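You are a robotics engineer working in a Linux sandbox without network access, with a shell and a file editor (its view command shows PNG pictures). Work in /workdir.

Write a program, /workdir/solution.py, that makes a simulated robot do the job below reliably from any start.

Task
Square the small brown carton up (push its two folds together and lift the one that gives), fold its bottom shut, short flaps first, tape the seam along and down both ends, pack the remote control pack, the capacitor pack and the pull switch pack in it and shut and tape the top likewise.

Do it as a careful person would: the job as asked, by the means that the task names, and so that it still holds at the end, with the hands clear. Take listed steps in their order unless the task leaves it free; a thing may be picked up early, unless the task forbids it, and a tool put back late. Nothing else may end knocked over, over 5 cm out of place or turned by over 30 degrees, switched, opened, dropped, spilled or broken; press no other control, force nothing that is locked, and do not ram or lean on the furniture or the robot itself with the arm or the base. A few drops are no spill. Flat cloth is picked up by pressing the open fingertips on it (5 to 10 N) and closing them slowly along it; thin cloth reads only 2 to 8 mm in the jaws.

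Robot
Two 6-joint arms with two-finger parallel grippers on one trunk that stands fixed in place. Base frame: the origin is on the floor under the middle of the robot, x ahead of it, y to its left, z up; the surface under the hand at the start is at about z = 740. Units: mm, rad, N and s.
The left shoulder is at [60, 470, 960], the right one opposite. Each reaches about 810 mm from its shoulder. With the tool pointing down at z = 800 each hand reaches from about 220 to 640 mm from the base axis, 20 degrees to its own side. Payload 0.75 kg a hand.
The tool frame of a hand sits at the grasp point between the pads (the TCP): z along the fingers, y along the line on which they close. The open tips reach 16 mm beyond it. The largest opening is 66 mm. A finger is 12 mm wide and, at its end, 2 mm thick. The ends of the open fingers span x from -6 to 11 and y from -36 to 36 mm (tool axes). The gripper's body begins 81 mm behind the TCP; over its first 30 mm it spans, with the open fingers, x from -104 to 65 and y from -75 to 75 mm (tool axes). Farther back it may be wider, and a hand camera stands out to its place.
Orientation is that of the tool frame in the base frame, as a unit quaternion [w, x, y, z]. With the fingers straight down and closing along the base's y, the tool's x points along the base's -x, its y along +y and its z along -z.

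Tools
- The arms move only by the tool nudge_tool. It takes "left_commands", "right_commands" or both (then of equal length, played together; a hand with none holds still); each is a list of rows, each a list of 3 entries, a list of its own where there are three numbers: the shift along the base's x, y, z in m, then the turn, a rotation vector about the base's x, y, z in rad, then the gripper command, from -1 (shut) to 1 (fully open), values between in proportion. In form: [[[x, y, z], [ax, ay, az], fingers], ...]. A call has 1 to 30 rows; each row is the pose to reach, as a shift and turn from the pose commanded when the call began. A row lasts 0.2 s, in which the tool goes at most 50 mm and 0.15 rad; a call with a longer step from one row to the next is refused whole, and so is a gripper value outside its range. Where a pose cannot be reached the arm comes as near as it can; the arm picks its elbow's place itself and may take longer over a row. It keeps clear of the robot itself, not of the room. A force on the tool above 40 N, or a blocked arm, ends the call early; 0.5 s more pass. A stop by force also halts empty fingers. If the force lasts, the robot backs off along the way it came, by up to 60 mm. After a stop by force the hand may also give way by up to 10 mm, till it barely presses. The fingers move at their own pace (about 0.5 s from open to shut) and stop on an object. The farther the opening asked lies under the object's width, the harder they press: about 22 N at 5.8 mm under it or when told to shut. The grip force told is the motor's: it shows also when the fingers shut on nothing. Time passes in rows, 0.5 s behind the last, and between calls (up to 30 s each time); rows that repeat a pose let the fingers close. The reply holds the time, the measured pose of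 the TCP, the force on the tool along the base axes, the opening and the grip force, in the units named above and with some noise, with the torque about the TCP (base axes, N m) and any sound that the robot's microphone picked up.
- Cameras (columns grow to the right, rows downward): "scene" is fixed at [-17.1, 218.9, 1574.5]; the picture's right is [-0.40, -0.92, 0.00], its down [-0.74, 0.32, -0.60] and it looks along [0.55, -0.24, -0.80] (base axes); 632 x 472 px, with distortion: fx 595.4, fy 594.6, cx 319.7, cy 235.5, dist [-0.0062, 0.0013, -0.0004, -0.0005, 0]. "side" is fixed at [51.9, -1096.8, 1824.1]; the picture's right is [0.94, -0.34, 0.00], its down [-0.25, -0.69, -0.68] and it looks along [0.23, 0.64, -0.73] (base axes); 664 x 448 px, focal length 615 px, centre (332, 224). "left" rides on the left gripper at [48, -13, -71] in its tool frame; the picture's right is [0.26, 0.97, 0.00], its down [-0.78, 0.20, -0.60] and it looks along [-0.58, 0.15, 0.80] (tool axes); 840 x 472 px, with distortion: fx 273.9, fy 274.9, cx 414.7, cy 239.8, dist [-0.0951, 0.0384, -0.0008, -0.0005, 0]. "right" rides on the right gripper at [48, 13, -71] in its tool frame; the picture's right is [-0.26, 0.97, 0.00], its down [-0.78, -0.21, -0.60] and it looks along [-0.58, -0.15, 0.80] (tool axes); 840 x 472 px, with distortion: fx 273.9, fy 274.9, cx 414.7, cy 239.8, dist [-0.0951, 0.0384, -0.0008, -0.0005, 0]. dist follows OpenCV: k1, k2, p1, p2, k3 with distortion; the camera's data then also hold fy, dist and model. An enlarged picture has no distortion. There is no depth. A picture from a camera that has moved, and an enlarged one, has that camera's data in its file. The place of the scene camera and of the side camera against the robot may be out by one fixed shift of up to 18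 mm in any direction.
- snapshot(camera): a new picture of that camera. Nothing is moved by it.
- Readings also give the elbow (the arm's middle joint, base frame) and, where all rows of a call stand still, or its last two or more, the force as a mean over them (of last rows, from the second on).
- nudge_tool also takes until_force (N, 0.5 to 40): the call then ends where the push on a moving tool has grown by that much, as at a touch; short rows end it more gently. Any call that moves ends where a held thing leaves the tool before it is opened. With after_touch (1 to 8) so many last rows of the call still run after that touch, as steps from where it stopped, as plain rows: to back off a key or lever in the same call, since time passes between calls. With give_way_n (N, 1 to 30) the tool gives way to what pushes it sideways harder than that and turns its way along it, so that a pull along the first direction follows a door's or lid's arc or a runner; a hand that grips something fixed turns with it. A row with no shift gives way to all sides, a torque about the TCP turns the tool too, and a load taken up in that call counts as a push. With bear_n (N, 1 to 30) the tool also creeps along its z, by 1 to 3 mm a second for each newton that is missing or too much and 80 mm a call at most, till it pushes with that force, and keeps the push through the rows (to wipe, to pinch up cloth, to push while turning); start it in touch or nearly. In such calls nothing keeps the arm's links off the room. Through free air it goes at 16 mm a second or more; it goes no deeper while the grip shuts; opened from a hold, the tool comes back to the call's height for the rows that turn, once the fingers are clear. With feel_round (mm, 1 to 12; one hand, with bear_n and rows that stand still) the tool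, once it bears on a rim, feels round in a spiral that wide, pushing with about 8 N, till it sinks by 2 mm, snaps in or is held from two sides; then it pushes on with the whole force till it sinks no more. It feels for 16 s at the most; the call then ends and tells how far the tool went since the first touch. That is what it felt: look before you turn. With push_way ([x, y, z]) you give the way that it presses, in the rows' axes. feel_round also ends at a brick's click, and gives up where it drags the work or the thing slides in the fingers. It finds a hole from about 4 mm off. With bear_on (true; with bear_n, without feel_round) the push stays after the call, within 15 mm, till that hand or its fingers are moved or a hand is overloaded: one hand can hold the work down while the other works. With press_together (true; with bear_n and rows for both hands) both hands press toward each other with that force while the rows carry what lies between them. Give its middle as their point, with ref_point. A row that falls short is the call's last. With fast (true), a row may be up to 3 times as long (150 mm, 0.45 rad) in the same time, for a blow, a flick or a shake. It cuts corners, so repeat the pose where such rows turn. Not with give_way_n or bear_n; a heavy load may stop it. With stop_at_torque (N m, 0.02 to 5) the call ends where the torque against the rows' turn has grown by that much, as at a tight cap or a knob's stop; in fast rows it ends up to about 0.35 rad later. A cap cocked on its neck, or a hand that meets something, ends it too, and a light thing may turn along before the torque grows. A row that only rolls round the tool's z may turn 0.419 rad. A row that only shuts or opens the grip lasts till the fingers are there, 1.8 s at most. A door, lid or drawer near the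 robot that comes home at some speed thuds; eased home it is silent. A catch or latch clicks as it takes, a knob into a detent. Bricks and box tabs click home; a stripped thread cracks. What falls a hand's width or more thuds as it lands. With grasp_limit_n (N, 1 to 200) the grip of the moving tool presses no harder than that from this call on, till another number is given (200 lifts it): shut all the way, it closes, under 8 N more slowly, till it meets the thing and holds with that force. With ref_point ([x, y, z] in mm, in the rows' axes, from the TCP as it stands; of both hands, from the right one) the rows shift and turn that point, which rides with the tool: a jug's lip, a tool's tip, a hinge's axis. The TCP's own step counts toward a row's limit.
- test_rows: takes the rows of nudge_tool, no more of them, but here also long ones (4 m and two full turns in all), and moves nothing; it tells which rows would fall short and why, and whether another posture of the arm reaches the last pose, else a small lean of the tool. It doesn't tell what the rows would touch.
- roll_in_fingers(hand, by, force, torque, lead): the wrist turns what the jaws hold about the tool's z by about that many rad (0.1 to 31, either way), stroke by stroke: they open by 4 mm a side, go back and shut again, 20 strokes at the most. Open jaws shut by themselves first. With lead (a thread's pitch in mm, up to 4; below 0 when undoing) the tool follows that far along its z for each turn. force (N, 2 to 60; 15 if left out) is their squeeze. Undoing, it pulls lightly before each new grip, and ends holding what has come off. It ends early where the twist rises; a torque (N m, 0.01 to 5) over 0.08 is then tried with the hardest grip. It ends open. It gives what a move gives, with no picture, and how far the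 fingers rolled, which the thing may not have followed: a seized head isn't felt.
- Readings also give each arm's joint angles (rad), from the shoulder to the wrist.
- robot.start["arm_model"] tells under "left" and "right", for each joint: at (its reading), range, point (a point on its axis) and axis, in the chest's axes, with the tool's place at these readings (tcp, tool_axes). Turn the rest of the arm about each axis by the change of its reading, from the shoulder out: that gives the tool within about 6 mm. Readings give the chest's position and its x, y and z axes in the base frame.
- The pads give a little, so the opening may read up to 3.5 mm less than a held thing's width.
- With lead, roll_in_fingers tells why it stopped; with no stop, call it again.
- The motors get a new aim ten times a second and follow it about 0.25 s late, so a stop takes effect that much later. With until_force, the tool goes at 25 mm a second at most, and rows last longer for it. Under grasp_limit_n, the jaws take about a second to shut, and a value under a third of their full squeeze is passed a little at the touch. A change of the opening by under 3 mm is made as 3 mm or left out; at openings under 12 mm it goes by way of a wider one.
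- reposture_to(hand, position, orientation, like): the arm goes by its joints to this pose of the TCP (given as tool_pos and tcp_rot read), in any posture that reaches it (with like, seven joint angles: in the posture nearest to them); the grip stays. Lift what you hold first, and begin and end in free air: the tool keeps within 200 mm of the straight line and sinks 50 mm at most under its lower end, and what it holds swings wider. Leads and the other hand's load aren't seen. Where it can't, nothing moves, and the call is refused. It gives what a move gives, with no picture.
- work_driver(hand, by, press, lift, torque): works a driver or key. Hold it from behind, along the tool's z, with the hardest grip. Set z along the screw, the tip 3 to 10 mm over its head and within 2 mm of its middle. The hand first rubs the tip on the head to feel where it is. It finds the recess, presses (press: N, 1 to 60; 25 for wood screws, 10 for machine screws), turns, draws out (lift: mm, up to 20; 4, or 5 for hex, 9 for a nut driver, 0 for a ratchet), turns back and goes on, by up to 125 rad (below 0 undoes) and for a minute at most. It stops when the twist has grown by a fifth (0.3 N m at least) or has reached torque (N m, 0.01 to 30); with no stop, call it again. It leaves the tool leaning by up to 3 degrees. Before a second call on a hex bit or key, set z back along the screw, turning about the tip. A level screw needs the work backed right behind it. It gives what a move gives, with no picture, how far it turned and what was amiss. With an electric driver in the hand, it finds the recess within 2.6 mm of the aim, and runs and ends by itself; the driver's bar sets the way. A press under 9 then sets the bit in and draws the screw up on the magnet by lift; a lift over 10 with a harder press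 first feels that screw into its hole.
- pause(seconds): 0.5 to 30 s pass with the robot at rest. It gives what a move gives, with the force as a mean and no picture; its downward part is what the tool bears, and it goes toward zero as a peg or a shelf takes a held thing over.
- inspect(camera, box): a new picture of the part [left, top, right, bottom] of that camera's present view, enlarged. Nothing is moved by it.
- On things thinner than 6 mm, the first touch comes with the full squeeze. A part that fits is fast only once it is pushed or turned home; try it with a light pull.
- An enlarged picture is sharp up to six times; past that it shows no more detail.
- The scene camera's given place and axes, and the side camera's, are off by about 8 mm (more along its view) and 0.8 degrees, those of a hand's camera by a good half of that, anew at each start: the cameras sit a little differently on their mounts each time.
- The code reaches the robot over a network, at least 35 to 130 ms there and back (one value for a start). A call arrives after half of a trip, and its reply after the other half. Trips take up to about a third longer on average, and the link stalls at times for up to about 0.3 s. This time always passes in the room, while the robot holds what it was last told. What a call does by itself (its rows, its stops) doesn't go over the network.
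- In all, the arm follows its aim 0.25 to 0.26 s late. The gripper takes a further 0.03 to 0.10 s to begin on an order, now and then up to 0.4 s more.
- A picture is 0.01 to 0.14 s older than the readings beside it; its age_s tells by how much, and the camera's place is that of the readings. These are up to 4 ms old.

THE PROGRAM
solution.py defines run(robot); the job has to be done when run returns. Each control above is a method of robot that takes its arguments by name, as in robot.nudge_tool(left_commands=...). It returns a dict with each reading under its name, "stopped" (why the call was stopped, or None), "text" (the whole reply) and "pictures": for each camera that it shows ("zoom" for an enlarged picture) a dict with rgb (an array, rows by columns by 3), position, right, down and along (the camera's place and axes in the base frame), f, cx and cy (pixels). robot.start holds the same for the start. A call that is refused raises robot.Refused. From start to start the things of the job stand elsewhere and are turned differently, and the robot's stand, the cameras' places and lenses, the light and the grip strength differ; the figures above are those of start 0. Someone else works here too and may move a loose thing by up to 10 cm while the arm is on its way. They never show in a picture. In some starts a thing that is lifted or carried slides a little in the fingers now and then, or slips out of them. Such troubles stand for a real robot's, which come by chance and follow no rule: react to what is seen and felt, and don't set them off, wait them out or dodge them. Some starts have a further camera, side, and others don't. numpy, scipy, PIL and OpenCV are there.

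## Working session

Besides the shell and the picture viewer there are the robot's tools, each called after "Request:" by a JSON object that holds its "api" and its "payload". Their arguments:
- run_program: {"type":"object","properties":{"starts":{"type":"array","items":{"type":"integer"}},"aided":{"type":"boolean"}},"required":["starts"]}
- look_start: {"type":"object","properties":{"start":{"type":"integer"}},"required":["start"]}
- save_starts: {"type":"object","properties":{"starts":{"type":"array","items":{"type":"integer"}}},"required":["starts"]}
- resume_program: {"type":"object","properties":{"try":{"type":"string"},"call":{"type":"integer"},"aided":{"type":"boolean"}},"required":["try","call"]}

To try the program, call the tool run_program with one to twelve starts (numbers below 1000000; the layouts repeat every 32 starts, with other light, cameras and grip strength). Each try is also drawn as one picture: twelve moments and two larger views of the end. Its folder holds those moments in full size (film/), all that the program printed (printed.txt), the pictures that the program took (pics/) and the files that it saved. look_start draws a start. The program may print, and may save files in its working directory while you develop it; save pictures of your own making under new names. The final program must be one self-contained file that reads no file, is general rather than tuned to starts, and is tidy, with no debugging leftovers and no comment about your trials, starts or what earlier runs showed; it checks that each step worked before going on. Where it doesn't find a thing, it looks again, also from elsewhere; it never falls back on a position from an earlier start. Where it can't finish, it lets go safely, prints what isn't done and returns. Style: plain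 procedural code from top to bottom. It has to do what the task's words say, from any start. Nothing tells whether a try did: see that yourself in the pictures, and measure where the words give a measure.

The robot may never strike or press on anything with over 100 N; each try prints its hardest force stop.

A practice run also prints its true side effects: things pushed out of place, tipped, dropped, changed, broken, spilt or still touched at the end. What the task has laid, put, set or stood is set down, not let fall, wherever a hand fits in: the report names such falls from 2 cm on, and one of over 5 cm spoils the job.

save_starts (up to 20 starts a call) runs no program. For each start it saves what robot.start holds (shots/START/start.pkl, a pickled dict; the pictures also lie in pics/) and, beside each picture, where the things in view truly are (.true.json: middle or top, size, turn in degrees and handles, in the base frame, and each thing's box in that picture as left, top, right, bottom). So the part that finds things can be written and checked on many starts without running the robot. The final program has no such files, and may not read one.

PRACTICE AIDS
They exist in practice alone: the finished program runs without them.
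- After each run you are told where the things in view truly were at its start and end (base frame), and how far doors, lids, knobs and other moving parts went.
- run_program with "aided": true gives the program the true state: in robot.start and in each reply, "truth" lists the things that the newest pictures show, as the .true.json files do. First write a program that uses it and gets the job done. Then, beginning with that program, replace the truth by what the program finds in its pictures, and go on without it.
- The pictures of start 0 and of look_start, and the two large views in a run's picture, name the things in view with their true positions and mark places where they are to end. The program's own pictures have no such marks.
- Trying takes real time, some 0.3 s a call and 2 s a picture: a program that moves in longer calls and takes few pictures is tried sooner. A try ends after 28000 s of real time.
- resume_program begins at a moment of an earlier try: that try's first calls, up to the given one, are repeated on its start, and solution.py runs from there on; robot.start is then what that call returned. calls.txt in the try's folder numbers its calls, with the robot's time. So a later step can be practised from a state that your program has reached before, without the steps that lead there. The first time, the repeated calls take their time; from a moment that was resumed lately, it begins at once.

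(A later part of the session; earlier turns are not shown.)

```bash
cd /workdir; cat src/p4_tape.py src/p5_job.py
```

```text
# ---------------------------------------------------------------- the tape gun

ROLLER = V(139.5, -47.5, 0)    # in the gun's axes
GUN_WEIGHT = 3.4
HELD_GUN = blocks(((-90, -16.5, 0), 0, (63, 10, 15)), *[((35, 9, 0), by, (53.8, 7.1, 24)) for by in range(0, 180, 15)])


def gun_in_hand(swung, grasp):
    """The gun's middle and axes in the tool's axes, hanging by that angle from a grasp point on its handle."""
    axes = np.array([[cosd(swung), 0, sind(swung)], [0, -1, 0], [sind(swung), 0, -cosd(swung)]]).T
    return -axes @ grasp, axes


def carry_gun(middle, axes):
    STATE['gun'] = middle, axes
    ARM['left'].update(push_at=middle + axes @ ROLLER, load=GUN_WEIGHT, load_at=middle + axes @ V(25, 0, -5))


def gun_pose(roller, way, forward_by):
    """The left hand's pose with the roller at a point, the nose down and the handle leaning along `way`."""
    middle, axes = STATE['gun']
    nose, axle = -Z * cosd(forward_by) - way * sind(forward_by), np.cross(Z, way)
    gun = np.column_stack([nose, np.cross(axle, nose), axle])
    R = gun @ axes.T
    return roller - gun @ ROLLER - R @ middle, R


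def gun_grasp(place, up=0):
    nose = heading(place[2])
    side = np.cross(Z, nose)
    return V(*place[:2], TABLE + 23 + up) - nose * 43 - side * 16.5, frame(-Z, -side)


def held_gun_outline(view, shape):
    """The handle's and the roll's outline, and the near rim of the roll's face."""
    block, local, _ = outline(view, shape, 10)
    rim = [[heading(a + by) * r + (125, 25.5, 24) for by, r in ((-5, 54), (5, 54), (0, 53))] for a in range(120, 225, 10)]
    return np.r_[block, [0] * len(rim)], np.vstack([local, rim]), np.arange(len(block) + len(rim)) < len(block)


def see_gun_in_hand():
    """Finds how the gun hangs in the left hand."""
    def hanging(x):
        middle, axes = gun_in_hand(x[0], V(x[1], -17, x[2]))
        return rotvec(np.radians([x[3], 0, x[4]])) @ middle, rotvec(np.radians([x[3], 0, x[4]])) @ axes

    def model(x, view):
        middle, axes = hanging(x)
        return moved(HELD_GUN, arm['R'] @ axes, O, arm['p'] + arm['R'] @ middle)
    arm, view = ARM['left'], snapshot('left')
    x, met, _ = max((refine([view], model, V(48, along, along / 4, 0, 0), V(1.5, 6, 3, 1.5, 1.5), V(1, -1, 0),
                            (24, 12, 6, 3), held_gun_outline) for along in (-50, -38, -62)), key=lambda fit: fit[1])
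    if met < .4:
        raise RuntimeError('the tape gun does not hang in the hand as it should')
    carry_gun(*hanging(x))


def take_gun():
    """Takes the gun by its handle, lightly at first, so that it swings nose down against the hand."""
    for attempt in range(4):
        place = find_thing(GUN, STATE['things'][GUN], 130)
        swing('left', *gun_grasp(place, 150), .6)
        go('left', gun_grasp(place, 70))
        settle('left')
        seen = fit_thing(GUN, [snapshot('left')], place, 20, 0)
        if seen is None or norm(seen - place) > 8:
            shift('left', Z * 150)
            continue
        go('left', gun_grasp(seen), step=12)
        settle('left')
        set_grip('left', -1, 2, grasp_limit_n=13)
        if not 12 < ARM['left']['opening'] < 29:
            set_grip('left', .6)
            shift('left', Z * 200)
            continue
        STATE.setdefault('gun_home', seen)
        STATE['gun'] = gun_in_hand(0, V(-42, -16.5, -7))
        shift('left', Z * 135, step=12)
        set_grip('left', -1, 3, grasp_limit_n=200)
        shift('left', Z * 100, step=20)
        see_gun_in_hand()
        go('left', gun_pose(V(400, 330, 900), Y, 0), by_joints=True)
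        return
    raise RuntimeError('the tape gun could not be taken')


def put_gun_back():
    """Sets the gun's nose on the table where it lay and lowers the handle about it."""
    def handle(angle, up=0):
        return nose_tip + Z * up + turn(np.cross(Z, nose), angle) @ (Z * 21 - nose * 195), R
    place = STATE['gun_home']
    nose, R = heading(place[2]), gun_grasp(place)[1]
    nose_tip = gun_grasp(place, -22)[0] + nose * 190
    go('left', (*gun_pose(V(400, 330, 930), Y, 0), None, O), by_joints=True)
    go('left', handle(45, 60), by_joints=True)
    go('left', handle(45, 10), step=12)
    ARM['left'].update(push_at=O, load=1.5)
    go('left', handle(45), handle(39), handle(29), step=8, grasp_limit_n=13)
    ARM['left'].update(load=0)
    go('left', handle(20), handle(10), handle(0), step=8, dwell=1)
    set_grip('left', .5, 2, grasp_limit_n=200)
    del STATE['gun']
    STATE['things'][GUN] = place
    shift('left', Z * 150)


def pressing_pose(carton, along, across, up, press=0, forward=0, turned=30, by=25):
    """The open right hand over the carton's top."""
    R = lean(rz(turned) @ carton['along'], by, 180)
    tip = carton['middle'] + carton['along'] * along + carton['across'] * across + Z * (57 + up)
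    return tip - R @ TIP, R, 1, carton['along'] * forward - Z * press


def run_tape(carton, held):
    """Rolls the tape up the near end, along the seam and down the far end, and cuts it there.

    `held` is the carton as it stood when the right hand took over its flaps.
    """
    def roller(along, up, forward_by, push=0, press=0):
        return (*gun_pose(c + t * along + Z * up, t, forward_by), None, t * push - Z * press)

    def roll(*stations, **options):
        go('left', *[roller(*station) for station in stations], **{'step': 8, **options})
    c, t, k = carton['middle'], carton['along'], carton['across']
    go('left', gun_pose(V(260, 230, 980), heading(50), 0), gun_pose(V(*(c - t * 160 + k * 130)[:2], 950), t, 0),
       roller(-150, 75, 0))
    see_gun_in_hand()
    roll((-145, 14, 0), step=20)
    settle('left')
    expect(carton, altered(carton, LONG_FLAPS, 50))
    STATE['heard'] = ''
    for push in (6, 7.5, 9):
        both(*[(roller(*station), holding_pose(held, 0, 20, back)) for station, back in
               (((-128, 14, 0), 0), ((-127, 14, 0, push), push - 1))], step=8, dwell=1)
        both(*[(roller(-127, up, 0, push + 1), holding_pose(held, 0, 20, push - 1)) for up in (35, 55)], step=8, dwell=2)
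        if 'rip' in STATE['heard']:
            break
        both(*[(roller(-140, up, 0), holding_pose(held, 0, 20)) for up in (50, 14)], step=12)
    else:
        raise RuntimeError('the tape did not stick')
    both((roller(-127, 70, 0, 5), holding_pose(held, 0, 20, 3)), (roller(-125, 82, 0, 3), holding_pose(held, 0, 20)), step=8)
    roll((-108, 80, 3, 1), (-104, 68, 5, 1, 5), (-80, 66, 8, 2, 7))
    go('right', holding_pose(held, 25), pressing_pose(carton, 80, -120, 90, turned=25, by=42), step=15)
    roll((-40, 66, 12, 2, 6), (0, 66, 15, 2, 6), (40, 66, 20, 2, 6), (75, 66, 30, 2, 6))
    go('right', pressing_pose(carton, 60, -140, 90, turned=25, by=42), pressing_pose(carton, -70, -120, 60, by=30),
       *[pressing_pose(carton, -80, -20, up, press) for up, press in ((25, 0), (0, 0), (0, 20))], step=20)
    roll((96, 66, 48, 2, 6), (110, 66, 55, 0, 7))
    lay_far_end(carton, roller)
    roll((160, 30, 30), (170, 80, 30), step=15)
    go('right', pressing_pose(carton, -80, -20, 0), pressing_pose(carton, -80, -20, 25), step=12)
    withdraw(60, 50)


def lay_far_end(carton, roller):
    def roll(*stations, **options):
        both(*[(roller(*station), pressing_pose(carton, -80, -20, 0, 20, -.8 * station[3])) for station in stations], **options)
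    push = 9
    roll(*[(112 + 13 * sind(a), 52 + 13 * cosd(a), 55, -push * sind(a) ** 2, push * cosd(a)) for a in (20, 40, 60, 75, 90)],
         (125, 46, 55, -push), step=2.5, dwell=1)
    roll((125, 14, 55, -push), step=4, dwell=1)
    for forward_by in (44, 38, 32, 26):
        if 'snap' not in STATE['heard']:
            roll((125, 14, forward_by, -7), step=8, dwell=1)


def is_taped(carton):
    """Whether the flaps are shut and the tape runs along the seam and down both ends."""
    if carton['flaps'].min() < 70:
        return False
    c, t = carton['middle'], carton['along']
    views = [look_from(h, V(*(c + SIDE[h] * (t * 250 + carton['across'] * 80))[:2], 1070).clip(230 * X - 999 * Y),
                       c + SIDE[h] * t * 80, Z) for h in HANDS]
    seam = taped_points(sum(views, []), carton, c + Z * 54 + np.linspace(-100, 100, 11)[:, None] * t)
    ends = [taped_points(view, carton, c + SIDE[h] * t * 113.5 + V(40, 30, 22)[:, None] * Z)
            for h, view in zip(HANDS, views) if view]
    return len(ends) == 2 and seam.sum() >= 9 and np.all(ends)


# ---------------------------------------------------------------- packing

# For each pack: its place in the carton (along, across) and how hard it may be gripped.
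PACKING = {'remote control pack': (25, -32, 14), 'capacitor pack': (60, 33, 11), 'pull switch pack': (-37, 33, 11)}


def pack_grasp(name, place, h, by, outward, skew, off):
    """A grasp across a pack, `off` from its middle, the hand leaning `by` along it and `outward` across it."""
    toward = heading(place[2] % 180)
    askew = rz(SIDE[h] * skew) @ toward
    R = turn(askew, -outward) @ lean(-SIDE[h] * askew, by)
    height = max(size_of(name, place)[2] - 24, 9 + 33 * sind(outward) * cosd(by))
    return V(*place[:2], TABLE + height) + SIDE[h] * toward * off - R @ TIP, R


def pack_release(name, carton, h, off):
    along, across, _ = PACKING[name]
    t = -SIDE[h] * carton['along']
    R = turn(carton['along'], 12 * np.sign(across)) @ lean(t, 22)
    return carton['middle'] + t * (along - off - 6) + carton['across'] * across, R


def best_grasp(name, carton):
    """The merit and the figures of the grasp on a pack that is best within reach and clear of all else."""
    others, options = obstacles(name) + [carton['shape']], []
    offs = {'remote control pack': (10, 22, 34), 'capacitor pack': (12,), 'pull switch pack': (-20,)}[name]
    for h in HANDS if name == 'remote control pack' else ('right',):
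        for by, outward, skew, off in grid((22, 30, 37), (0, 7, 13), (0, 12), offs):
            p, R = pack_grasp(name, STATE['things'][name], h, by, outward, skew, off)
            reach = max(wrist_reach(h, *pose) for pose in ((p, R), (p + Z * 60, R), pack_release(name, carton, h, off)))
            options.append((12 - max(0, reach - 572) / 2 - (by + 2 * outward + skew + off - offs[0] - 22) / 10,
                            h, by, outward, skew, off))
    best = (-np.inf,)
    for merit, *grasp in sorted(options, reverse=True):
        if merit > best[0]:
            p, R = pack_grasp(name, STATE['things'][name], *grasp)
            room = min(clearance(hand_points(p + d, R), others) for d in (O, Z * 30, Z * 60, R @ Z * -35, R @ Z * -80))
            best = max(best, (merit - max(0, 12 - room), *grasp))
    return best


def packing_place(name, carton):
    """Where the carton, its long flaps spread, leaves most room to take a pack; where it stands, if that will do."""
    def merit(place):
        spread = carton_at(*place, 90, (-77, 0, -77, 0), *carton['kind'])
        return best_grasp(name, spread)[0] - 2 * (not is_at(carton, place)) - norm(place[:2] - (335, 10)) / 60
    xs = [max(x, STATE['edge'] + 70) for x in (300, 330)]
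    return max([*grid(xs, np.arange(-50, 71, 30), [90]), V(*carton['fit'][:2], 90)], key=merit)


def is_packed(name, carton):
    """Whether a pack is in the carton. One that is neither there nor known on the table is sought."""
    if name in STATE['things']:
        return False
    for aside in (-60, -130):
        views = look_from('right', V(carton['middle'][0], carton['middle'][1] + aside, 1120), carton['middle'], Z + Y)
        if any(shows_pack(view, carton, name) for view in views):
            return True
    find_thing(name, V(*STATE['last_held'][:2], 90, 0), 170)
    return False


def pack(name, carton):
    """Takes a pack from the table and sets it into the carton."""
    _, h, *grasp = best_grasp(name, carton)
    place = STATE['things'][name]
    p, R = pack_grasp(name, place, h, *grasp)
    above = drawn_in(h, p + Z * 170 - R[:, 2] * 70, R)
    swing(h, *above, 1)
    go(h, (p - R[:, 2] * 80,))
    settle(h)
    seen = fit_thing(name, [snapshot(h)], place, 20, 10)
    if seen is None or norm(seen - place) > 14:
        go(h, above)
        park(h)
        find_thing(name, place, 130)
        return
    STATE['things'][name], width = seen, size_of(name, seen)[1]
    p, R = pack_grasp(name, seen, h, *grasp)
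    go(h, (p - R[:, 2] * 45, R))
    settle(h)
    go(h, (p,), step=12)
    settle(h)
    set_grip(h, -1, 2, grasp_limit_n=PACKING[name][2])
    if abs(ARM[h]['opening'] - width) > 8:
        raise RuntimeError('the fingers missed the ' + name)
    del STATE['things'][name]
    STATE['pack'] = h, p, R, width
    q, Q = pack_release(name, carton, h, grasp[3])
    shift(h, Z * 60, step=12)
    go(h, drawn_in(h, V(p[0] - 30, p[1] + SIDE[h] * 10, 965), R), drawn_in(h, q + Z * 185, Q), (q + Z * 70,), step=22)
    settle(h)
    expect(carton)
    go(h, (q,), step=10)
    let_go_of_pack()
    go(h, (q + Z * 70,), drawn_in(h, q + Z * 165, Q), step=20)


def let_go_of_pack():
    h, _, _, width = STATE.pop('pack')
    STATE['last_held'] = ARM[h]['p']
    set_grip(h, (width + 7) / 33 - 1, 2)

# ---------------------------------------------------------------- the job

def back_off():
    """After a trouble: lets go of the carton, puts back what the hands carry and takes them up and away."""
    def rise(h, to):
        p, R = ARM[h]['aim_p'], ARM[h]['aim_R']
        go(h, drawn_in(h, p - R[:, 2] * 25, R), drawn_in(h, p + V(0, SIDE[h] * 40, np.clip(to - p[2], 0, 220)), R), step=15)
    for h in HANDS:
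        hold_still(h)
    if 'gun' in STATE and ARM['left']['opening'] < 8:
        STATE['things'][GUN][:2] = ARM['left']['p'][:2]
        ARM['left'].update(push_at=O, load=0)
        del STATE['gun']
    if 'pack' in STATE:
        h, p, R, width = STATE['pack']
        if ARM[h]['opening'] > width - 10:
            rise(h, 980)
            go(h, drawn_in(h, V(*p[:2], 965), R), (p + Z * 60,), (p,), step=12)
        let_go_of_pack()
    for h in HANDS:
        if h == 'right' or 'gun' not in STATE:
            if ARM[h]['opening'] > 1 or ARM[h]['p'][2] > TABLE + 100:
                set_grip(h, min(1, (ARM[h]['opening'] + 20) / 33 - 1))
        rise(h, 1060)
    if 'gun' in STATE:
        put_gun_back()


def work_till(done, act, what, tries=4):
    """Acts on the carton, looking at it after each attempt, till `done` holds for it."""
    for attempt in range(tries):
        carton = see_carton()
        if done(carton):
            return
        try:
            act(carton, attempt)
        except STATE['troubles'] as trouble:
            print('While trying to %s: %s' % (what, trouble))
            expect()
            back_off()
    if not done(see_carton()):
        raise RuntimeError('could not ' + what)


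def bring_to(place, means, within=15, turned=6):
    work_till(lambda carton: is_at(carton, place, within, turned), lambda carton, attempt: means(carton, place),
              'move the carton')


def square_up():
    place = V(*turning_place(), 90)
    bring_to(place + V(0, OPENING_SHIFT, 0), slide_flat, 12, 5)
    work_till(lambda carton: abs(carton['square'] - 90) < 12, open_carton, 'square the carton up', 6)


def stand_on_end():
    def tip_up(carton, attempt):
        quarter_turn(carton, 0, 90, 0, 0, 20, carton_at(*carton['fit'][:4], standing=True))
    work_till(lambda carton: carton['kind'][0], tip_up, 'stand the carton on end')


def shut_and_tape():
    def tape(carton, attempt):
        fold_long_flaps(carton)
        shut = see_carton(['left'])
        take_gun()
        run_tape(shut, carton)
        put_gun_back()
    bring_to(taping_place(), drag)
    work_till(lambda carton: carton['fit'][SHORT_FLAPS].min() > 77, fold_short_flaps, 'fold the short flaps')
    work_till(is_taped, tape, 'tape the seam')


def turn_over():
    def tip_over(carton, attempt):
        x, y, yaw, square = carton['fit'][:4]
        if carton['kind'][0]:
            quarter_turn(carton, 90, 0, 90, 0, 20, carton_at(x, y, yaw, square, (90,) * 4))
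        else:
            quarter_turn(carton, 0, -90, 90, 30, 25, carton_at(x, y, yaw, 180 - square, standing=True, other_end=90))
    bring_to(V(*turning_place(), 90), shove, 15, 7)
    work_till(lambda carton: carton['kind'] == (True, 90), tip_over, 'turn the carton over', 6)


def pack_all():
    def spread(carton, attempt):
        place = V(362, np.clip(carton['fit'][1], -40, 40), 90)
        if is_at(carton, place, 12):
            spread_long_flaps(carton)
        else:
            drag(carton, place)

    def pack_it(carton, attempt):
        place = packing_place(name, carton)
        if is_at(carton, place):
            pack(name, carton)
        else:
            drag(carton, place)
    work_till(lambda carton: carton['fit'][LONG_FLAPS].max() < -62, spread, 'spread the long flaps', 6)
    for name in PACKS:
        work_till(lambda carton: is_packed(name, carton), pack_it, 'pack the ' + name, 9)


JOB = [('square the carton up', square_up), ('stand it on end', stand_on_end), ('shut and tape its bottom', shut_and_tape),
       ('turn it over', turn_over), ('pack the three packs', pack_all), ('shut and tape its top', shut_and_tape)]


def run(robot):
    begin(robot)
    STATE['troubles'] = RuntimeError, robot.Refused
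    for h in HANDS:
        view_of(h, robot.start['pictures'][h])
    left_to_do = list(JOB)
    try:
        if not any(survey() for _ in range(3)):
            raise RuntimeError('the flat carton is not to be seen')
        while left_to_do:
            left_to_do[0][1]()
            del left_to_do[0]
    except STATE['troubles'] as trouble:
        print('Stopped: %s. Not done: %s.' % (trouble, ', '.join(what for what, _ in left_to_do)))
        back_off()
    for h in HANDS:
        park(h)
```

```bash
cd /workdir; cat src/dev0.py src/dev1.py src/x3.py; cat tools/b.sh tools/brief.sh tools/env2.py; ls runs | tail -20
```

```text
# ---- dev hooks (not in the final program)
import builtins, pickle, time, copy
LOG = open('log.txt', 'w')
def print(*a, **k): builtins.print(' '.join(str(x) for x in a).replace(', ', ' '), file=LOG, flush=True)
DEV = dict(n=0, T={}, seen=[], pics=[], clock=0, t0=time.time())
def _short(n): return n.replace('small brown carton', 'c').replace(' flap', '')
def _truth(r):
    if 'truth' in r:
        for t in r['truth']: DEV['T'][_short(t['name'])] = t
        DEV['seen'] = [_short(t['name']) for t in r['truth']]
    if 'clock' in r: DEV['clock'] = r['clock']
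_call = call
def call(name, **k):
    r = _call(name, **k); DEV['n'] += 1; _truth(r)
    if r.get('stopped'): print('   STOP', DEV['n'], str(r['stopped'])[:100])
    for l in r['text'].split('\n'):
        if l.startswith('heard') and l.replace('rip', '').replace('snap', '').strip(', ') != 'heard:': print('   ', DEV['n'], l)
    if name in ('snapshot', 'inspect'):
        pic = next(iter(r['pictures'].values()))
        DEV['pics'].append(dict(n=DEV['n'], cam=k['camera'], meta={a: b for a, b in pic.items() if a != 'rgb'}, arms=copy.deepcopy(ARM), T=dict(DEV['T']), seen=DEV['seen'], tag=DEV.get('tag'), step=DEV.get('step'), gauge=DEV.get('gauge'), state=copy.deepcopy({a: b for a, b in STATE.items() if a not in ('robot', 'views', 'troubles')})))
    return r
def dump(): pickle.dump(DEV['pics'], open('pics.pkl', 'wb'))
def mark(name):
    pickle.dump((ARM, {k: v for k, v in STATE.items() if k != 'robot'}, {k: v for k, v in DEV.items() if k != 'pics'}), open(name + '.pkl', 'wb')); dump()
    print('MARK', name, 'call', DEV['n'], 't', round(DEV['clock']), 'real', round(time.time() - DEV['t0']))
def resume(robot, f):
    a, s, d = pickle.load(open('/workdir/runs/' + f, 'rb'))
    for h in HANDS: ARM[h].update(a[h])
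    STATE.update(s, robot=robot); DEV.update(d, t0=time.time())
    if 'left_tool_pos' in robot.start: take_readings(robot.start)
def f0(v): return np.round(np.asarray(v, float)).astype(int).tolist()
def f1(v): return np.round(np.asarray(v, float), 1).tolist()
# ---- dev: truth logs, marks at each step, truth as a fallback for vision
def _c(n): return V(*DEV['T'][n]['centre'])
def true_carton(T=None, seen=None, gauge=None):
    T = T or DEV['T']; c = lambda n: V(*T[n]['centre'])
    try: a, b, f, k = c('c left wall'), c('c right wall'), c('c'), c('c back wall')
    except KeyError: return None
    mid = (a + b + f + k) / 4; t = a - b; t *= np.sign(t[1] + .3*t[0]); yaw = np.degrees(np.arctan2(t[1], t[0])); v = k - f
    w = V(*T['c left wall']['axis']); standing = abs(w[2]) > .7
    if standing: sq = (np.degrees(np.arctan2(v[1], v[0])) - yaw) % 180
    else: sq = np.degrees(np.arctan2(abs(v[2]), -np.sign(v[2]) * v @ unit(t)))
    if not standing and abs(v[2]) < 20: sq = T['c left wall']['now']
    up = Z if standing else -np.cross(unit(t), Z); ends = {}
    for e in ('top', 'bottom'):
        fl = {n: T[n] for n in T if n.startswith('c ') and n.endswith(e)}
        ends[bool((np.mean([V(*x['pivot']) for x in fl.values()], 0) - mid) @ up > 0)] = fl
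    if len(ends) < 2: return None
    other = np.mean([x['now'] for x in ends[False].values()])
    m = carton_at(*mid[:2], yaw, sq, (0,)*4, standing, 90 if other > 45 else 0); hinge = m['shape'][0][0::3]
    flaps = [0]*4
    for n, x in ends[True].items(): flaps[norm(hinge - c({'left': 'c left wall', 'right': 'c right wall', 'front': 'c', 'back': 'c back wall'}[n.split()[1]]), axis=1).argmin()] = x['now']
    g = DEV.get('gauge', O) if gauge is None else gauge
    out = carton_like(m, np.r_[mid[:2] + g[:2], yaw + g[2], sq, flaps]); out['dz'] = mid[2] - m['middle'][2]; out['other'] = [round(x['now']) for x in ends[False].values()]
    return out
def true_thing(name):
    t = DEV['T'].get('red tape gun' if name == GUN else name)
    return None if t is None else np.r_[V(*t['centre'][:2], t['yaw']) + DEV.get('gauge', O), 0]
def true_gun():
    t = DEV['T']['red tape gun']; s = ARM['left']; c = V(*t['centre']); d = V(*t['handles'][0]) - c
    R0 = s['R'] @ gun_in_hand(40, O)[1]
    def res(w):
        R = rotvec(w) @ R0
        return np.r_[R @ V(-93.6, -16.5, 0) - d, 2*(np.degrees(np.arccos(np.clip(R[2, 2], -1, 1))) - t['tilt']), 80*np.cross(R[:, 0], heading(t['yaw']))[2], .5*w]
    R = rotvec(least_squares(res, V(.01, .01, .01)).x) @ R0
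    return s['R'].T @ (c + DEV.get('gauge', O) * (1, 1, 0) - s['p']), s['R'].T @ R
def gun_words(m, g): return 'beta %.0f pry %.1f lean %.1f tcp %s roller %s' % (np.degrees(np.arctan2(g[2, 0], -g[2, 2])), np.degrees(np.arcsin(g[1, 0])), np.degrees(np.arcsin(g[1, 2])), f1(-g.T @ m), f0(m + g @ ROLLER))
_survey = survey
def survey():
    ok = _survey()
    if ok and DEV['T']:
        t = true_carton(gauge=O) or STATE['carton']; DEV['gauge'] = STATE['carton']['fit'][:3] - t['fit'][:3]
        print('survey', f0(STATE['carton']['fit'][:3]), 'gauge', f1(DEV['gauge']), 'edge', STATE['edge'], *[f0(wrap(p - true_thing(n), 180)) for n, p in STATE['things'].items() if true_thing(n) is not None])
    return ok
_see_carton, _fit_carton = see_carton, fit_carton
TRUST = False
def fit_carton(views, guesses):
    c, met = _fit_carton(views, guesses); DEV['met'] = met
    if met <= .6: print('    poor look', f0(c['fit']), round(met, 2))
    return c, met
def see_carton(hands=HANDS):
    new = bool(STATE['guesses']); DEV['tag'] = 'carton'; c = _see_carton(hands); DEV['tag'] = None
    if new:
        t = true_carton() if DEV['T'] else None
        print('    carton', f0(c['fit']), 'm%.2f' % DEV['met'], *(['| off', f0(c['fit'] - t['fit']), 'dz', round(t['dz'])] if t and (np.any(np.abs(c['fit'] - t['fit']) > V(5, 5, 3, 4, 9, 9, 9, 9)) or abs(t['dz']) > 4) else []))
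    return c
_see_gun = see_gun_in_hand
def see_gun_in_hand():
    DEV['tag'] = 'gun'; _see_gun(); DEV['tag'] = None
    m, g = STATE['gun']; t = true_gun() if 'red tape gun' in DEV['seen'] else None
    print('    gun', round(np.degrees(np.arctan2(g[2, 0], -g[2, 2]))), f0(-g.T @ m), *(['off', f0((m + g @ ROLLER - t[0] - t[1] @ ROLLER) @ g)] if t else []))
_taped_points = taped_points
def taped_points(views, carton, points):
    r = _taped_points(views, carton, points)
    if len(points) > 5: print('    seam', r.sum())
    else: print('    end', '+-'[int((points[0] - carton['middle']) @ carton['along'] < 0)], ''.join('.#'[int(x)] for x in _taped_points(views, carton, points[0] + (7 - np.arange(14) * 5)[:, None] * Z)))
    return r
_shows_pack = shows_pack
def shows_pack(view, carton, name):
    r = _shows_pack(view, carton, name); t = DEV['T'].get(name)
    print('    in carton', r, *([f0((V(*t['centre']) - carton['middle']) @ rz(carton['yaw']))] if t else [])); return r
TRACE = open('trace.txt', 'w'); _call1 = call
def call(name, **k):
    import sys
    r = _call1(name, **k); f = sys._getframe(1); where = ''
    while f and not where:
        if f.f_code.co_name == DEV.get('step'): where = '%s+%d' % (f.f_code.co_name[:12], f.f_lineno - f.f_code.co_firstlineno)
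        f = f.f_back
    if where and name != 'snapshot':
        t = true_carton() if DEV['T'] else None; s = '%d %d %s' % (DEV['n'], DEV['clock'], where)
        for h in HANDS:
            if h + '_commands' in k or k.get('hand') == h or name == 'pause': s += ' %s%s F%s w%.0f' % (h[0], f0(ARM[h]['p']), f0(ARM[h]['force']), ARM[h]['opening'])
        if t: s += ' c%s z%d' % (f0(t['fit']), round(t['middle'][2] + t['dz']))
        if 'gun' in STATE and 'red tape gun' in DEV['seen'] and t:
            m, g = true_gun(); s += ' rol%s b%.0f' % (f0((ARM['left']['p'] + ARM['left']['R'] @ (m + g @ ROLLER) - t['middle']) @ rz(t['yaw'])), np.degrees(np.arctan2(g[2, 0], -g[2, 2])))
        s += ' '.join(l[6:] for l in r['text'].split('\n') if l.startswith('heard'))
        builtins.print(s.replace(', ', ' '), file=TRACE, flush=True)
    return r
def _wrap(name):
    f = globals()[name]
    def g(*a, **k):
        DEV['k'] = DEV.get('k', 0) + 1; n = '%02d' % DEV['k']
        pickle.dump((ARM, {k: v for k, v in STATE.items() if k not in ('robot', 'troubles')}, {k: v for k, v in DEV.items() if k != 'pics'}), open(n + '.pkl', 'wb'))
        print(n, name, 'call', DEV['n'], 't', round(DEV['clock']), *[f0(x) if isinstance(x, np.ndarray) else x for x in a if isinstance(x, (np.ndarray, str, int))])
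        DEV['step'] = name
        try: return f(*a, **k)
        finally: dump()
    globals()[name] = g
for _n in 'slide_flat open_carton quarter_turn shove drag fold_short_flaps spread_long_flaps fold_long_flaps take_gun run_tape put_gun_back pack back_off'.split(): _wrap(_n)
_run = run
def run_from(robot, f, first, last=6, before=None):
    resume(robot, f); STATE['troubles'] = RuntimeError, robot.Refused; DEV['k'] -= 1
    try:
        if before: before()
        for what, step in JOB[first:last]: step()
    except STATE['troubles'] as e: print('Stopped:', e); back_off()
    for h in HANDS: park(h)
def run(robot):
    import traceback
    try: main(robot)
    except Exception: print(traceback.format_exc())
    print('END call', DEV['n'], 't', round(DEV['clock']), 'real', round(time.time() - DEV['t0'])); dump()
def main(robot): _run(robot)
def main(robot): run_from(robot, '067_start25/02.pkl', 0, 3)
#!/bin/bash
# b.sh files... : dev build = src/p*.py + dev0 + files
cd /workdir; cat src/p[0-9]_*.py src/dev0.py "$@" > solution.py; python3 -m py_compile solution.py && echo ok
#!/bin/bash
# brief.sh run: compact logs
cd /workdir; for R in runs/$1_*; do echo "== $R"; cat $R/log.txt | grep -v "^    carton.*m0.[0-9]*$" | sed -E 's/^([0-9]+) ([a-z_]+) call ([0-9]+) t [0-9]+.*/\2@\3/; s/^ +/ /; s/slide_flat/sl/; s/open_carton/op/; s/quarter_turn/q/; s/fold_short_flaps/sh/; s/fold_long_flaps/lo/; s/take_gun/tk/; s/run_tape/tp/; s/put_gun_back/pb/; s/spread_long_flaps/sp/' | tr '\n' ' ' | cut -c1-${W:-1800}; echo; done
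import os, sys, pickle, glob, json
os.chdir('/workdir')
for _f in sorted(glob.glob('/workdir/src/p[0-9]_*.py')): exec(compile(open(_f).read(), _f, 'exec'))
np.set_printoptions(precision=2, suppress=True, linewidth=200)
def short(n): return n.replace('small brown carton', 'c').replace(' flap', '')
def shot(s):
    d = pickle.load(open(f'/workdir/shots/{s}/start.pkl', 'rb')); T = {}
    for f in glob.glob(f'/workdir/shots/{s}/pics/*.true.json'):
        for t in json.load(open(f))['things']: T[short(t['name'])] = t
    return d, T
def show(im, name='a'): cv2.imwrite(f'/workdir/view/{name}.png', np.ascontiguousarray(im[:, :, ::-1] if im.ndim == 3 else im))
def tile(ims, cols, w):
    ims = [cv2.resize(i if i.ndim == 3 else np.dstack([i]*3), (w, int(w*ims[0].shape[0]/ims[0].shape[1])), interpolation=cv2.INTER_AREA) for i in ims]
    ims += [ims[0]*0]*(-len(ims) % cols)
    return np.vstack([np.hstack(ims[i:i+cols]) for i in range(0, len(ims), cols)])
class Fake:
    def __init__(s, d): s.start = d
def setarms(d):
    STATE.clear(); STATE.update(heard='')
    for arm in ARM.values():
        arm.clear(); arm.update(offset=np.zeros(6), holds=[], grip=1.0, push_at=O, load=0.0, load_at=O)
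    take_readings(d)
    for h in HANDS: set_aim(h, ARM[h]['read'])
def draw(view, shape, pieces=None, edges=None, k=1, gamma=1):
    im = (255*(view['rgb']/255.)**gamma).astype(np.uint8); im[view['hidden']] = im[view['hidden']]//2 + np.uint8([0,0,70])
    im = cv2.resize(im, None, fx=k, fy=k, interpolation=cv2.INTER_CUBIC)
    if shape is not None:
        if pieces is None: pieces = outline(view, shape)
        a, b, n = piece_pixels(view, shape, pieces); q = lambda p: tuple(int(v) for v in np.clip((p*k+(k-1)/2)*16, -1e5, 1e5))
        for s, e, o in zip(a, b, pieces[2]): cv2.line(im, q(s), q(s*.3+e*.7), (0,0,255) if o else (0,200,0), 1, cv2.LINE_AA, 4)
        if edges:
            for p in edges['pixel']: cv2.circle(im, q(p), 24, (255,0,255), -1, cv2.LINE_AA, 4)
    return im
def runpics(run):
    P = pickle.load(open(f'/workdir/runs/{run}/pics.pkl', 'rb')); F = [f for f in sorted(glob.glob(f'/workdir/runs/{run}/pics/*.png'), key=lambda f: int(os.path.basename(f).split('_')[0])) if not os.path.basename(f).startswith('000_')]
    for p, f in zip(P, F): p['file'] = f
    return P
def loadview(p, keep=()):
    for h in HANDS:
        k = {a: ARM[h][a] for a in keep if a in ARM[h]}; ARM[h].update(p['arms'][h]); ARM[h].update(k)
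        ARM[h]['p'], ARM[h]['R'] = tool(h, ARM[h]['read'] + ARM[h]['offset'])
    return view_of(p['cam'], dict(p['meta'], rgb=cv2.imread(p['file'])[:, :, ::-1].copy()))
def flat_truth(T):
    if 'c left wall' in T and 'c right wall' in T:
        a, b = V(*T['c left wall']['centre']), V(*T['c right wall']['centre'])
        return V(*((a+b)/2)[:2], np.degrees(np.arctan2(*(a-b)[1::-1])))
    y = T['c inside']['yaw']; return V(*(V(*T['c left wall']['centre']) + heading(y)*110)[:2], y+180)
DEV = {}
_d = open('/workdir/src/dev1.py').read(); exec(_d[:_d.index('_survey = survey')])
def looks(run):
    """groups of carton pictures: (views' records, truth, guesses)"""
    out = []
    for p in runpics(run):
        if p['tag'] != 'carton': continue
        if out and p['n'] - out[-1][-1]['n'] <= 3 and p['cam'] != out[-1][-1]['cam'] and len(out[-1]) < 2: out[-1].append(p)
        else: out.append([p])
    return out
def truth_of(g): return true_carton(g[-1]['T'], gauge=g[-1]['gauge'] if g[-1]['gauge'] is not None else O)
def views_of(g):
    STATE.update(g[-1]['state']); return [loadview(p) for p in g]
def f0(v): return np.round(np.asarray(v, float)).astype(int).tolist()
def f1(v): return np.round(np.asarray(v, float), 1).tolist()
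067_start25
067_start3
067_start6
068_start25
069_start11
069_start23
069_start26
069_start6
070_start0
070_start14
070_start17
070_start19
070_start24
070_start5
071_start0
071_start17
071_start19
071_start23
071_start25
071_start6
```

```bash
cd /workdir; W=2600 tools/brief.sh 071; ls runs/071_start0 runs/071_start0/film | head -60
```

```text
== runs/071_start0
survey [437 -10 105] gauge [2.4 -1.5 -0.2] edge 240 [2 0 0 0] [-1 0 -1 0] [1 2 6 1] [0 0 -1 0] sl@48 op@63 q@85 drag@102 sh@119 lo@136 tk@149  gun 47 [-54 -17 -13] off [1 1 -8] tp@165  gun 48 [-54 -17 -14] off [2 1 -5] pb@184  seam 11  end + ..............  end - ############.. lo@200 tk@213  gun 47 [-56 -17 -13] off [1 0 -4] tp@229  gun 48 [-56 -17 -14] off [2 1 -6] pb@248  seam 11  end + ###...........  end - ############.. lo@264 tk@277  gun 47 [-55 -17 -13] off [1 1 -3] tp@293  gun 48 [-55 -17 -14] off [2 2 -3] pb@312  seam 11  end + ###...........  end - ############.. lo@328 tk@341  gun 48 [-52 -17 -11] off [1 1 -2] tp@358  gun 48 [-52 -17 -12] off [2 2 -3] pb@377  seam 11  end + ###...........  end - ############.. Stopped: could not tape the seam. Not done: shut and tape its bottom turn it over pack the three packs shut and tape its top. back_off@393 END call 401 t 793 real 920 

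== runs/071_start17
survey [381 55 71] gauge [1.2 1.5 0.8] edge 192 [-3 1 0 0] [2 4 0 0] [5 2 0 0] [3 1 -2 0] sl@38 op@53 q@75 drag@92 sh@110 lo@127 tk@140  gun 47 [-50 -17 -11] off [2 5 2] tp@157  gun 49 [-50 -17 -11] off [4 5 0] pb@176  seam 11  end + ############..  end - ###########... shove@192 q@200 q@217 sp@234 drag@250 pack@268 pack@278 pack@288 pack@298 pack@308 pack@318 pack@327 pack@337 Stopped: could not pack the remote control pack. Not done: pack the three packs shut and tape its top. back_off@347 END call 355 t 664 real 649 

== runs/071_start19
survey [399 8 60] gauge [4.0 3.0 -0.2] edge 243 [0 0 1 0] [-1 -2 0 0] [1 90 -6 1] [0 -1 -1 0] sl@44 op@59 q@81 drag@98 sh@116 lo@133 tk@146  gun 48 [-55 -17 -12] off [1 2 -3] tp@162  gun 48 [-60 -17 -13] off [4 5 0] pb@181  seam 11  end + ###########...  end - #######....... shove@198 q@206 q@223 While trying to turn the carton over: it found no way there; nothing moved back_off@224 q@235 While trying to turn the carton over: it found no way there; nothing moved back_off@238 q@250 drag@267 sp@285 pack@301  in carton False [19 -23 -30]  in carton True [19 -23 -30] pack@325 While trying to pack the capacitor pack: the right arm cannot reach [ 684. -242.  964.] back_off@326 pack@336 While trying to pack the capacitor pack: the right arm cannot reach [ 684. -242.  964.] back_off@337 pack@347 While trying to pack the capacitor pack: the right arm cannot reach [ 684. -242.  964.] back_off@348 pack@358 While trying to pack the capacitor pack: the right arm cannot reach [ 684. -242.  964.] back_off@359 pack@369 While trying to pack the capacitor pack: the right arm cannot reach [ 684. -242.  964.] back_off@370 pack@380 While trying to pack the capacitor pack: the right arm cannot reach [ 684. -242.  964.] back_off@381 pack@391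 While trying to pack the capacitor pack: the right arm cannot reach [ 684. -242.  964.] back_off@392 pack@402 While trying to pack the capacitor pack: the right arm cannot reach [ 684. -242.  964.] back_off@403 pack@413 While trying to pack the capacitor pack: the right arm cannot reach [ 684. -242.  964.] back_off@414 Stopped: could not pack the capacitor pack. Not done: pack the three packs shut and tape its top. back_off@424 END call 432 t 750 real 716 

== runs/071_start23
survey [406 -37 77] gauge [2.9 0.1 0.6] edge 195 [-3 0 1 0] [2 1 0 0] [4 0 -5 0] [2 0 -1 0] sl@38 op@53 q@75 drag@91 sh@109 lo@126 tk@139  gun 47 [-54 -17 -12] off [-1 3 -4] tp@155 While trying to tape the seam: the left arm cannot reach [ 196. -136. 1134.] back_off@155 pb@160  poor look [319 -7 43 88 92 90 87 90] 0.56  poor look [319 -8 43 88 92 90 87 90] 0.54  poor look [319 -7 43 89 91 90 86 90] 0.49  poor look [319 -7 43 89 89 90 88 90] 0.6 Stopped: the carton is not to be made out. Not done: shut and tape its bottom turn it over pack the three packs shut and tape its top. back_off@185 END call 193 t 372 real 369 

== runs/071_start25
survey [378 39 89] gauge [0.1 -1.0 -0.8] edge 192 [5 -1 0 0] [-1 -2 -1 0] [-2 -1 0 0] [-3 -2 -1 0] sl@42 op@57 q@79 drag@96 sh@114 lo@130 tk@143  gun 48 [-52 -17 -16] off [4 -2 -4] tp@159  gun 48 [-53 -17 -15] off [5 2 -4] pb@178  seam 11  end + ###########...  end - #######....... shove@194  carton [350 -60 90 90 84 90 80 90] m0.86 | off [0 1 0 0 -6 -2 -10 -1] dz 0 q@202 q@219 drag@236 sp@253 drag@269 pack@286  in carton False [22 -32 -30]  in carton True [22 -32 -30] pack@309  in carton True [60 34 -26] pack@331  in carton False [-31 36 -28]  in carton False [-31 36 -28] pack@357 pack@367 pack@377 pack@387 pack@397 pack@407 pack@417 pack@427  STOP 430 stopped in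 row 1 (right hand): the force on the tool passed its limit at 46 N (the readings are from While trying to pack the pull switch pack: an arm was stopped: stopped in row 1 (right hand): the force on the tool passed its limit at 46 N (the readings are from after the stop); the commanded pose is now the measured one back_off@432 Stopped: could not pack the pull switch pack. Not done: pack the three packs shut and tape its top. back_off@442 END call 450 t 822 real 837 

== runs/071_start6
survey [293 -65 72] gauge [0.0 0.0 0.0] edge 243 [-8 -1 1 0] [-4 2 2 0] [0 1 2 0] [-1 0 0 0] sl@38 op@53  poor look [369 -45 81 82 -7 -5 0 3] 0.34  poor look [364 -37 86 80 -3 0 2 6] 0.51  poor look [363 -37 86 80 -2 0 0 2] 0.45  poor look [363 -50 81 78 -1 11 2 1] 0.45 Stopped: the carton is not to be made out. Not done: square the carton up stand it on end shut and tape its bottom turn it over pack the three packs shut and tape its top. back_off@86 END call 94 t 182 real 191 

runs/071_start0:
01.pkl
02.pkl
03.pkl
04.pkl
05.pkl
06.pkl
07.pkl
08.pkl
09.pkl
10.pkl
11.pkl
12.pkl
13.pkl
14.pkl
15.pkl
16.pkl
17.pkl
18.pkl
19.pkl
20.pkl
21.pkl
22.pkl
calls.txt
film
film.png
log.txt
pics
pics.pkl
printed.txt
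solution.py
trace.txt

runs/071_start0/film:
00_0s.png
01_27s.png
02_72s.png
03_96s.png
04_138s.png
05_174s.png
06_251s.png
07_318s.png
08_446s.png
09_557s.png
10_723s.png
11_793s.png
```

```bash
cd /workdir; for r in 071_start0 071_start17 071_start25; do echo $r; grep run_tape runs/$r/trace.txt | head -20 | cut -c1-170; done; cat runs/071_start0/printed.txt | head -20
```

```text
071_start0
166 322 run_tape+11 l[212 -109 1138] F[-1 10 -9] w22 c[332 22 42 90 90 91 90 91] z866 rol[-146 1 80] b46
168 324 run_tape+14 l[213 -109 1067] F[1 -12 -2] w22 c[332 22 42 90 90 91 90 91] z866 rol[-144 3 9] b47
169 325 run_tape+15 l[214 -107 1070] F[1 -9 -4] w22 c[332 22 42 90 90 91 90 91] z866 rol[-141 6 13] b46
170 326 run_tape+19 l[234 -91 1072] F[-2 -10 -4] w23 r[380 45 933] F[11 11 16] w66 c[332 22 42 90 90 91 90 91] z866 rol[-130 4 12] b46 rip
171 328 run_tape+21 l[242 -87 1125] F[-3 5 -5] w23 r[380 45 933] F[10 9 16] w66 c[332 22 42 90 90 91 90 91] z866 rol[-120 -1 64] b45 rip
172 330 run_tape+27 l[241 -87 1149] F[-2 7 -7] w22 r[379 46 932] F[-3 -6 13] w66 c[331 23 42 90 90 91 90 91] z866 rol[-103 -4 89] b46
173 333 run_tape+28 l[287 -40 1129] F[1 -9 6] w22 c[331 23 42 90 90 91 90 91] z866 rol[-68 4 67] b46 rip
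174 336 run_tape+29 r[472 -22 1023] F[0 1 -2] w66 c[331 23 42 90 90 91 90 91] z866 rol[-68 4 67] b46
175 343 run_tape+30 l[449 109 1121] F[-6 2 -1] w22 c[331 23 42 90 90 91 90 91] z866 rol[83 2 67] b46 rip rip rip rip rip
176 343 run_tape+30 l[454 114 1120] F[-5 2 0] w22 c[331 23 42 90 90 91 90 91] z866 rol[87 2 68] b46
177 348 run_tape+31 r[285 -54 934] F[-1 0 24] w65 c[330 23 42 90 90 91 90 91] z866 rol[88 2 68] b46
178 351 run_tape+33 l[529 186 1062] F[-8 2 -5] w22 c[330 23 42 90 90 91 90 91] z866 rol[128 8 46] b46 rip
179 355 run_tape+34 l[528 176 1053] F[3 3 -1] w23 r[286 -53 934] F[-10 -12 19] w65 c[331 24 42 90 90 91 90 91] z866 rol[128 21 34] b39
180 357 run_tape+34 l[528 176 1020] F[4 3 -1] w23 r[286 -52 934] F[-9 -11 18] w65 c[331 24 42 90 90 91 90 91] z866 rol[128 22 3] b39
181 359 run_tape+34 l[509 159 1040] F[11 -2 -5] w24 r[286 -52 934] F[-4 -4 19] w65 c[331 25 42 90 90 91 90 91] z866 rol[130 23 3] b39 snap
182 361 run_tape+35 l[518 175 1136] F[-7 2 -6] w23 c[331 25 42 90 90 91 90 91] z866 rol[192 10 77] b43
183 363 run_tape+36 r[285 -51 962] F[0 1 -3] w66 c[332 25 42 90 90 91 90 91] z866 rol[191 9 78] b43
184 364 run_tape+37 l[520 225 1191] F[-5 1 -8] w23 r[287 -103 1022] F[3 6 1] w66 c[332 25 42 90 90 91 90 91] z866 rol[228 45 133] b43
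230 450 run_tape+11 l[211 -106 1139] F[0 10 -9] w22 c[332 23 42 90 90 91 90 91] z866 rol[-148 3 78] b46
232 452 run_tape+14 l[212 -107 1070] F[0 -13 -3] w22 c[332 23 42 90 90 91 90 91] z866 rol[-144 3 11] b47
071_start17
158 312 run_tape+11 l[210 -105 1135] F[0 9 -10] w22 c[337 22 40 90 90 91 90 91] z866 rol[-145 -8 81] b48
160 313 run_tape+14 l[213 -103 1066] F[2 -12 -3] w22 c[337 22 40 90 90 91 90 91] z866 rol[-139 0 14] b47
161 314 run_tape+15 l[213 -102 1068] F[2 -10 -2] w22 c[337 22 40 90 90 91 90 91] z866 rol[-139 -2 16] b48
162 316 run_tape+19 l[224 -90 1069] F[-2 -12 -4] w22 r[383 44 933] F[5 4 15] w66 c[337 22 40 90 90 91 90 91] z866 rol[-129 0 15] b48 rip
163 318 run_tape+21 l[257 -78 1118] F[-1 7 -6] w22 r[383 44 933] F[5 3 16] w66 c[337 22 40 90 90 91 90 91] z866 rol[-79 -15 66] b48 rip
164 320 run_tape+27 l[238 -83 1144] F[-2 9 -9] w22 r[382 46 933] F[-2 -2 13] w66 c[336 23 40 90 90 91 90 91] z866 rol[-104 -10 91] b48
165 322 run_tape+28 l[287 -39 1124] F[2 -7 4] w22 c[336 23 40 90 90 91 90 91] z866 rol[-68 -3 67] b48 rip
166 325 run_tape+29 r[477 -30 1026] F[1 0 -4] w66 c[336 23 40 90 90 91 90 91] z866 rol[-69 -2 67] b48
167 332 run_tape+30 l[454 104 1116] F[-5 2 0] w22 c[336 23 40 90 90 91 90 91] z866 rol[79 -5 68] b48 rip rip rip rip
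168 333 run_tape+30 l[459 109 1115] F[-5 2 -1] w22 c[336 23 40 90 90 91 90 91] z866 rol[86 -5 68] b48
169 337 run_tape+31 r[288 -55 934] F[0 0 20] w66 c[336 23 40 90 90 91 90 91] z866 rol[86 -5 68] b48
170 341 run_tape+33 l[538 177 1062] F[-5 1 -6] w22 c[336 23 40 90 90 91 90 91] z866 rol[125 -1 52] b47 rip
171 344 run_tape+34 l[539 171 1050] F[5 4 -1] w23 r[288 -54 934] F[-9 -10 18] w65 c[335 24 40 90 90 91 90 91] z866 rol[122 -1 39] b47 rip
172 347 run_tape+34 l[538 171 1018] F[4 4 -2] w23 r[288 -54 934] F[-9 -9 17] w65 c[335 24 40 90 90 91 90 91] z866 rol[123 -1 7] b47 rip rip
173 348 run_tape+34 l[517 153 1034] F[12 -1 -5] w23 r[288 -54 934] F[-5 -3 20] w65 c[335 24 40 90 90 91 90 91] z866 rol[126 0 1] b47 snap
174 350 run_tape+35 l[527 166 1130] F[-9 3 -8] w23 c[335 24 40 90 90 91 90 91] z866 rol[190 -6 77] b48
175 352 run_tape+36 r[290 -52 965] F[1 2 -4] w66 c[336 24 40 90 90 91 90 91] z866 rol[190 -7 77] b48
176 353 run_tape+37 l[526 217 1190] F[-8 2 -10] w23 r[289 -103 1024] F[3 4 -1] w66 c[336 24 40 90 90 91 90 91] z866 rol[221 33 136] b48
071_start25
160 322 run_tape+11 l[210 -107 1135] F[-1 10 -10] w22 c[333 24 41 90 90 92 90 92] z866 rol[-147 2 81] b46
162 324 run_tape+14 l[211 -106 1066] F[2 -13 -3] w22 c[333 24 41 90 90 92 90 92] z866 rol[-144 -2 13] b47
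163 325 run_tape+15 l[211 -106 1067] F[2 -7 -5] w22 c[333 24 41 90 90 92 90 92] z866 rol[-143 1 14] b46
164 326 run_tape+19 l[225 -93 1072] F[-2 -13 -2] w22 r[382 44 933] F[8 7 15] w66 c[333 24 41 90 90 92 90 92] z866 rol[-129 3 16] b46 rip
165 329 run_tape+21 l[256 -81 1119] F[-3 9 -8] w22 r[381 44 933] F[8 6 17] w66 c[333 24 41 90 90 92 90 92] z866 rol[-82 -13 66] b46 rip
166 330 run_tape+27 l[239 -86 1147] F[-2 11 -9] w22 r[379 44 933] F[-6 -7 12] w66 c[331 25 41 90 90 92 90 92] z866 rol[-108 -8 92] b46
167 333 run_tape+28 l[286 -42 1125] F[3 -9 4] w22 c[331 25 41 90 90 92 90 92] z866 rol[-74 -4 67] b47 rip
168 336 run_tape+29 r[470 -25 1022] F[1 1 -2] w66 c[331 25 41 90 90 92 90 92] z866 rol[-72 -4 67] b47
169 343 run_tape+30 l[452 107 1117] F[-4 2 -1] w22 c[331 25 41 90 90 92 90 92] z866 rol[84 -1 68] b47 rip rip rip rip rip
170 344 run_tape+30 l[457 111 1116] F[-6 2 -3] w22 c[331 25 41 90 90 92 90 92] z866 rol[84 0 68] b47
171 348 run_tape+31 r[284 -54 935] F[0 1 23] w66 c[331 25 41 90 90 92 90 92] z866 rol[86 -1 68] b47
172 352 run_tape+33 l[533 180 1062] F[-7 2 -5] w22 c[331 25 41 90 90 92 90 92] z866 rol[126 6 50] b47 rip
173 355 run_tape+34 l[535 174 1053] F[4 4 -1] w23 r[284 -53 935] F[-9 -12 18] w66 c[331 25 41 90 90 92 90 92] z866 rol[126 9 41] b44 rip
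174 358 run_tape+34 l[535 174 1021] F[4 3 0] w23 r[284 -53 935] F[-10 -13 18] w66 c[331 25 41 90 90 92 90 92] z866 rol[125 9 9] b44 rip rip
175 360 run_tape+34 l[515 157 1039] F[11 0 -6] w23 r[284 -53 935] F[-6 -5 19] w66 c[331 26 41 90 90 92 90 92] z866 rol[127 9 7] b44 snap
176 362 run_tape+35 l[523 170 1134] F[-8 2 -8] w23 c[331 26 41 90 90 92 90 92] z866 rol[191 8 80] b44
177 363 run_tape+36 r[284 -52 961] F[1 0 -3] w66 c[332 26 41 90 90 92 90 92] z866 rol[191 8 80] b44
178 364 run_tape+37 l[524 220 1192] F[-8 2 -10] w23 r[285 -101 1020] F[4 6 1] w66 c[332 26 41 90 90 92 90 92] z866 rol[224 47 137] b44
```

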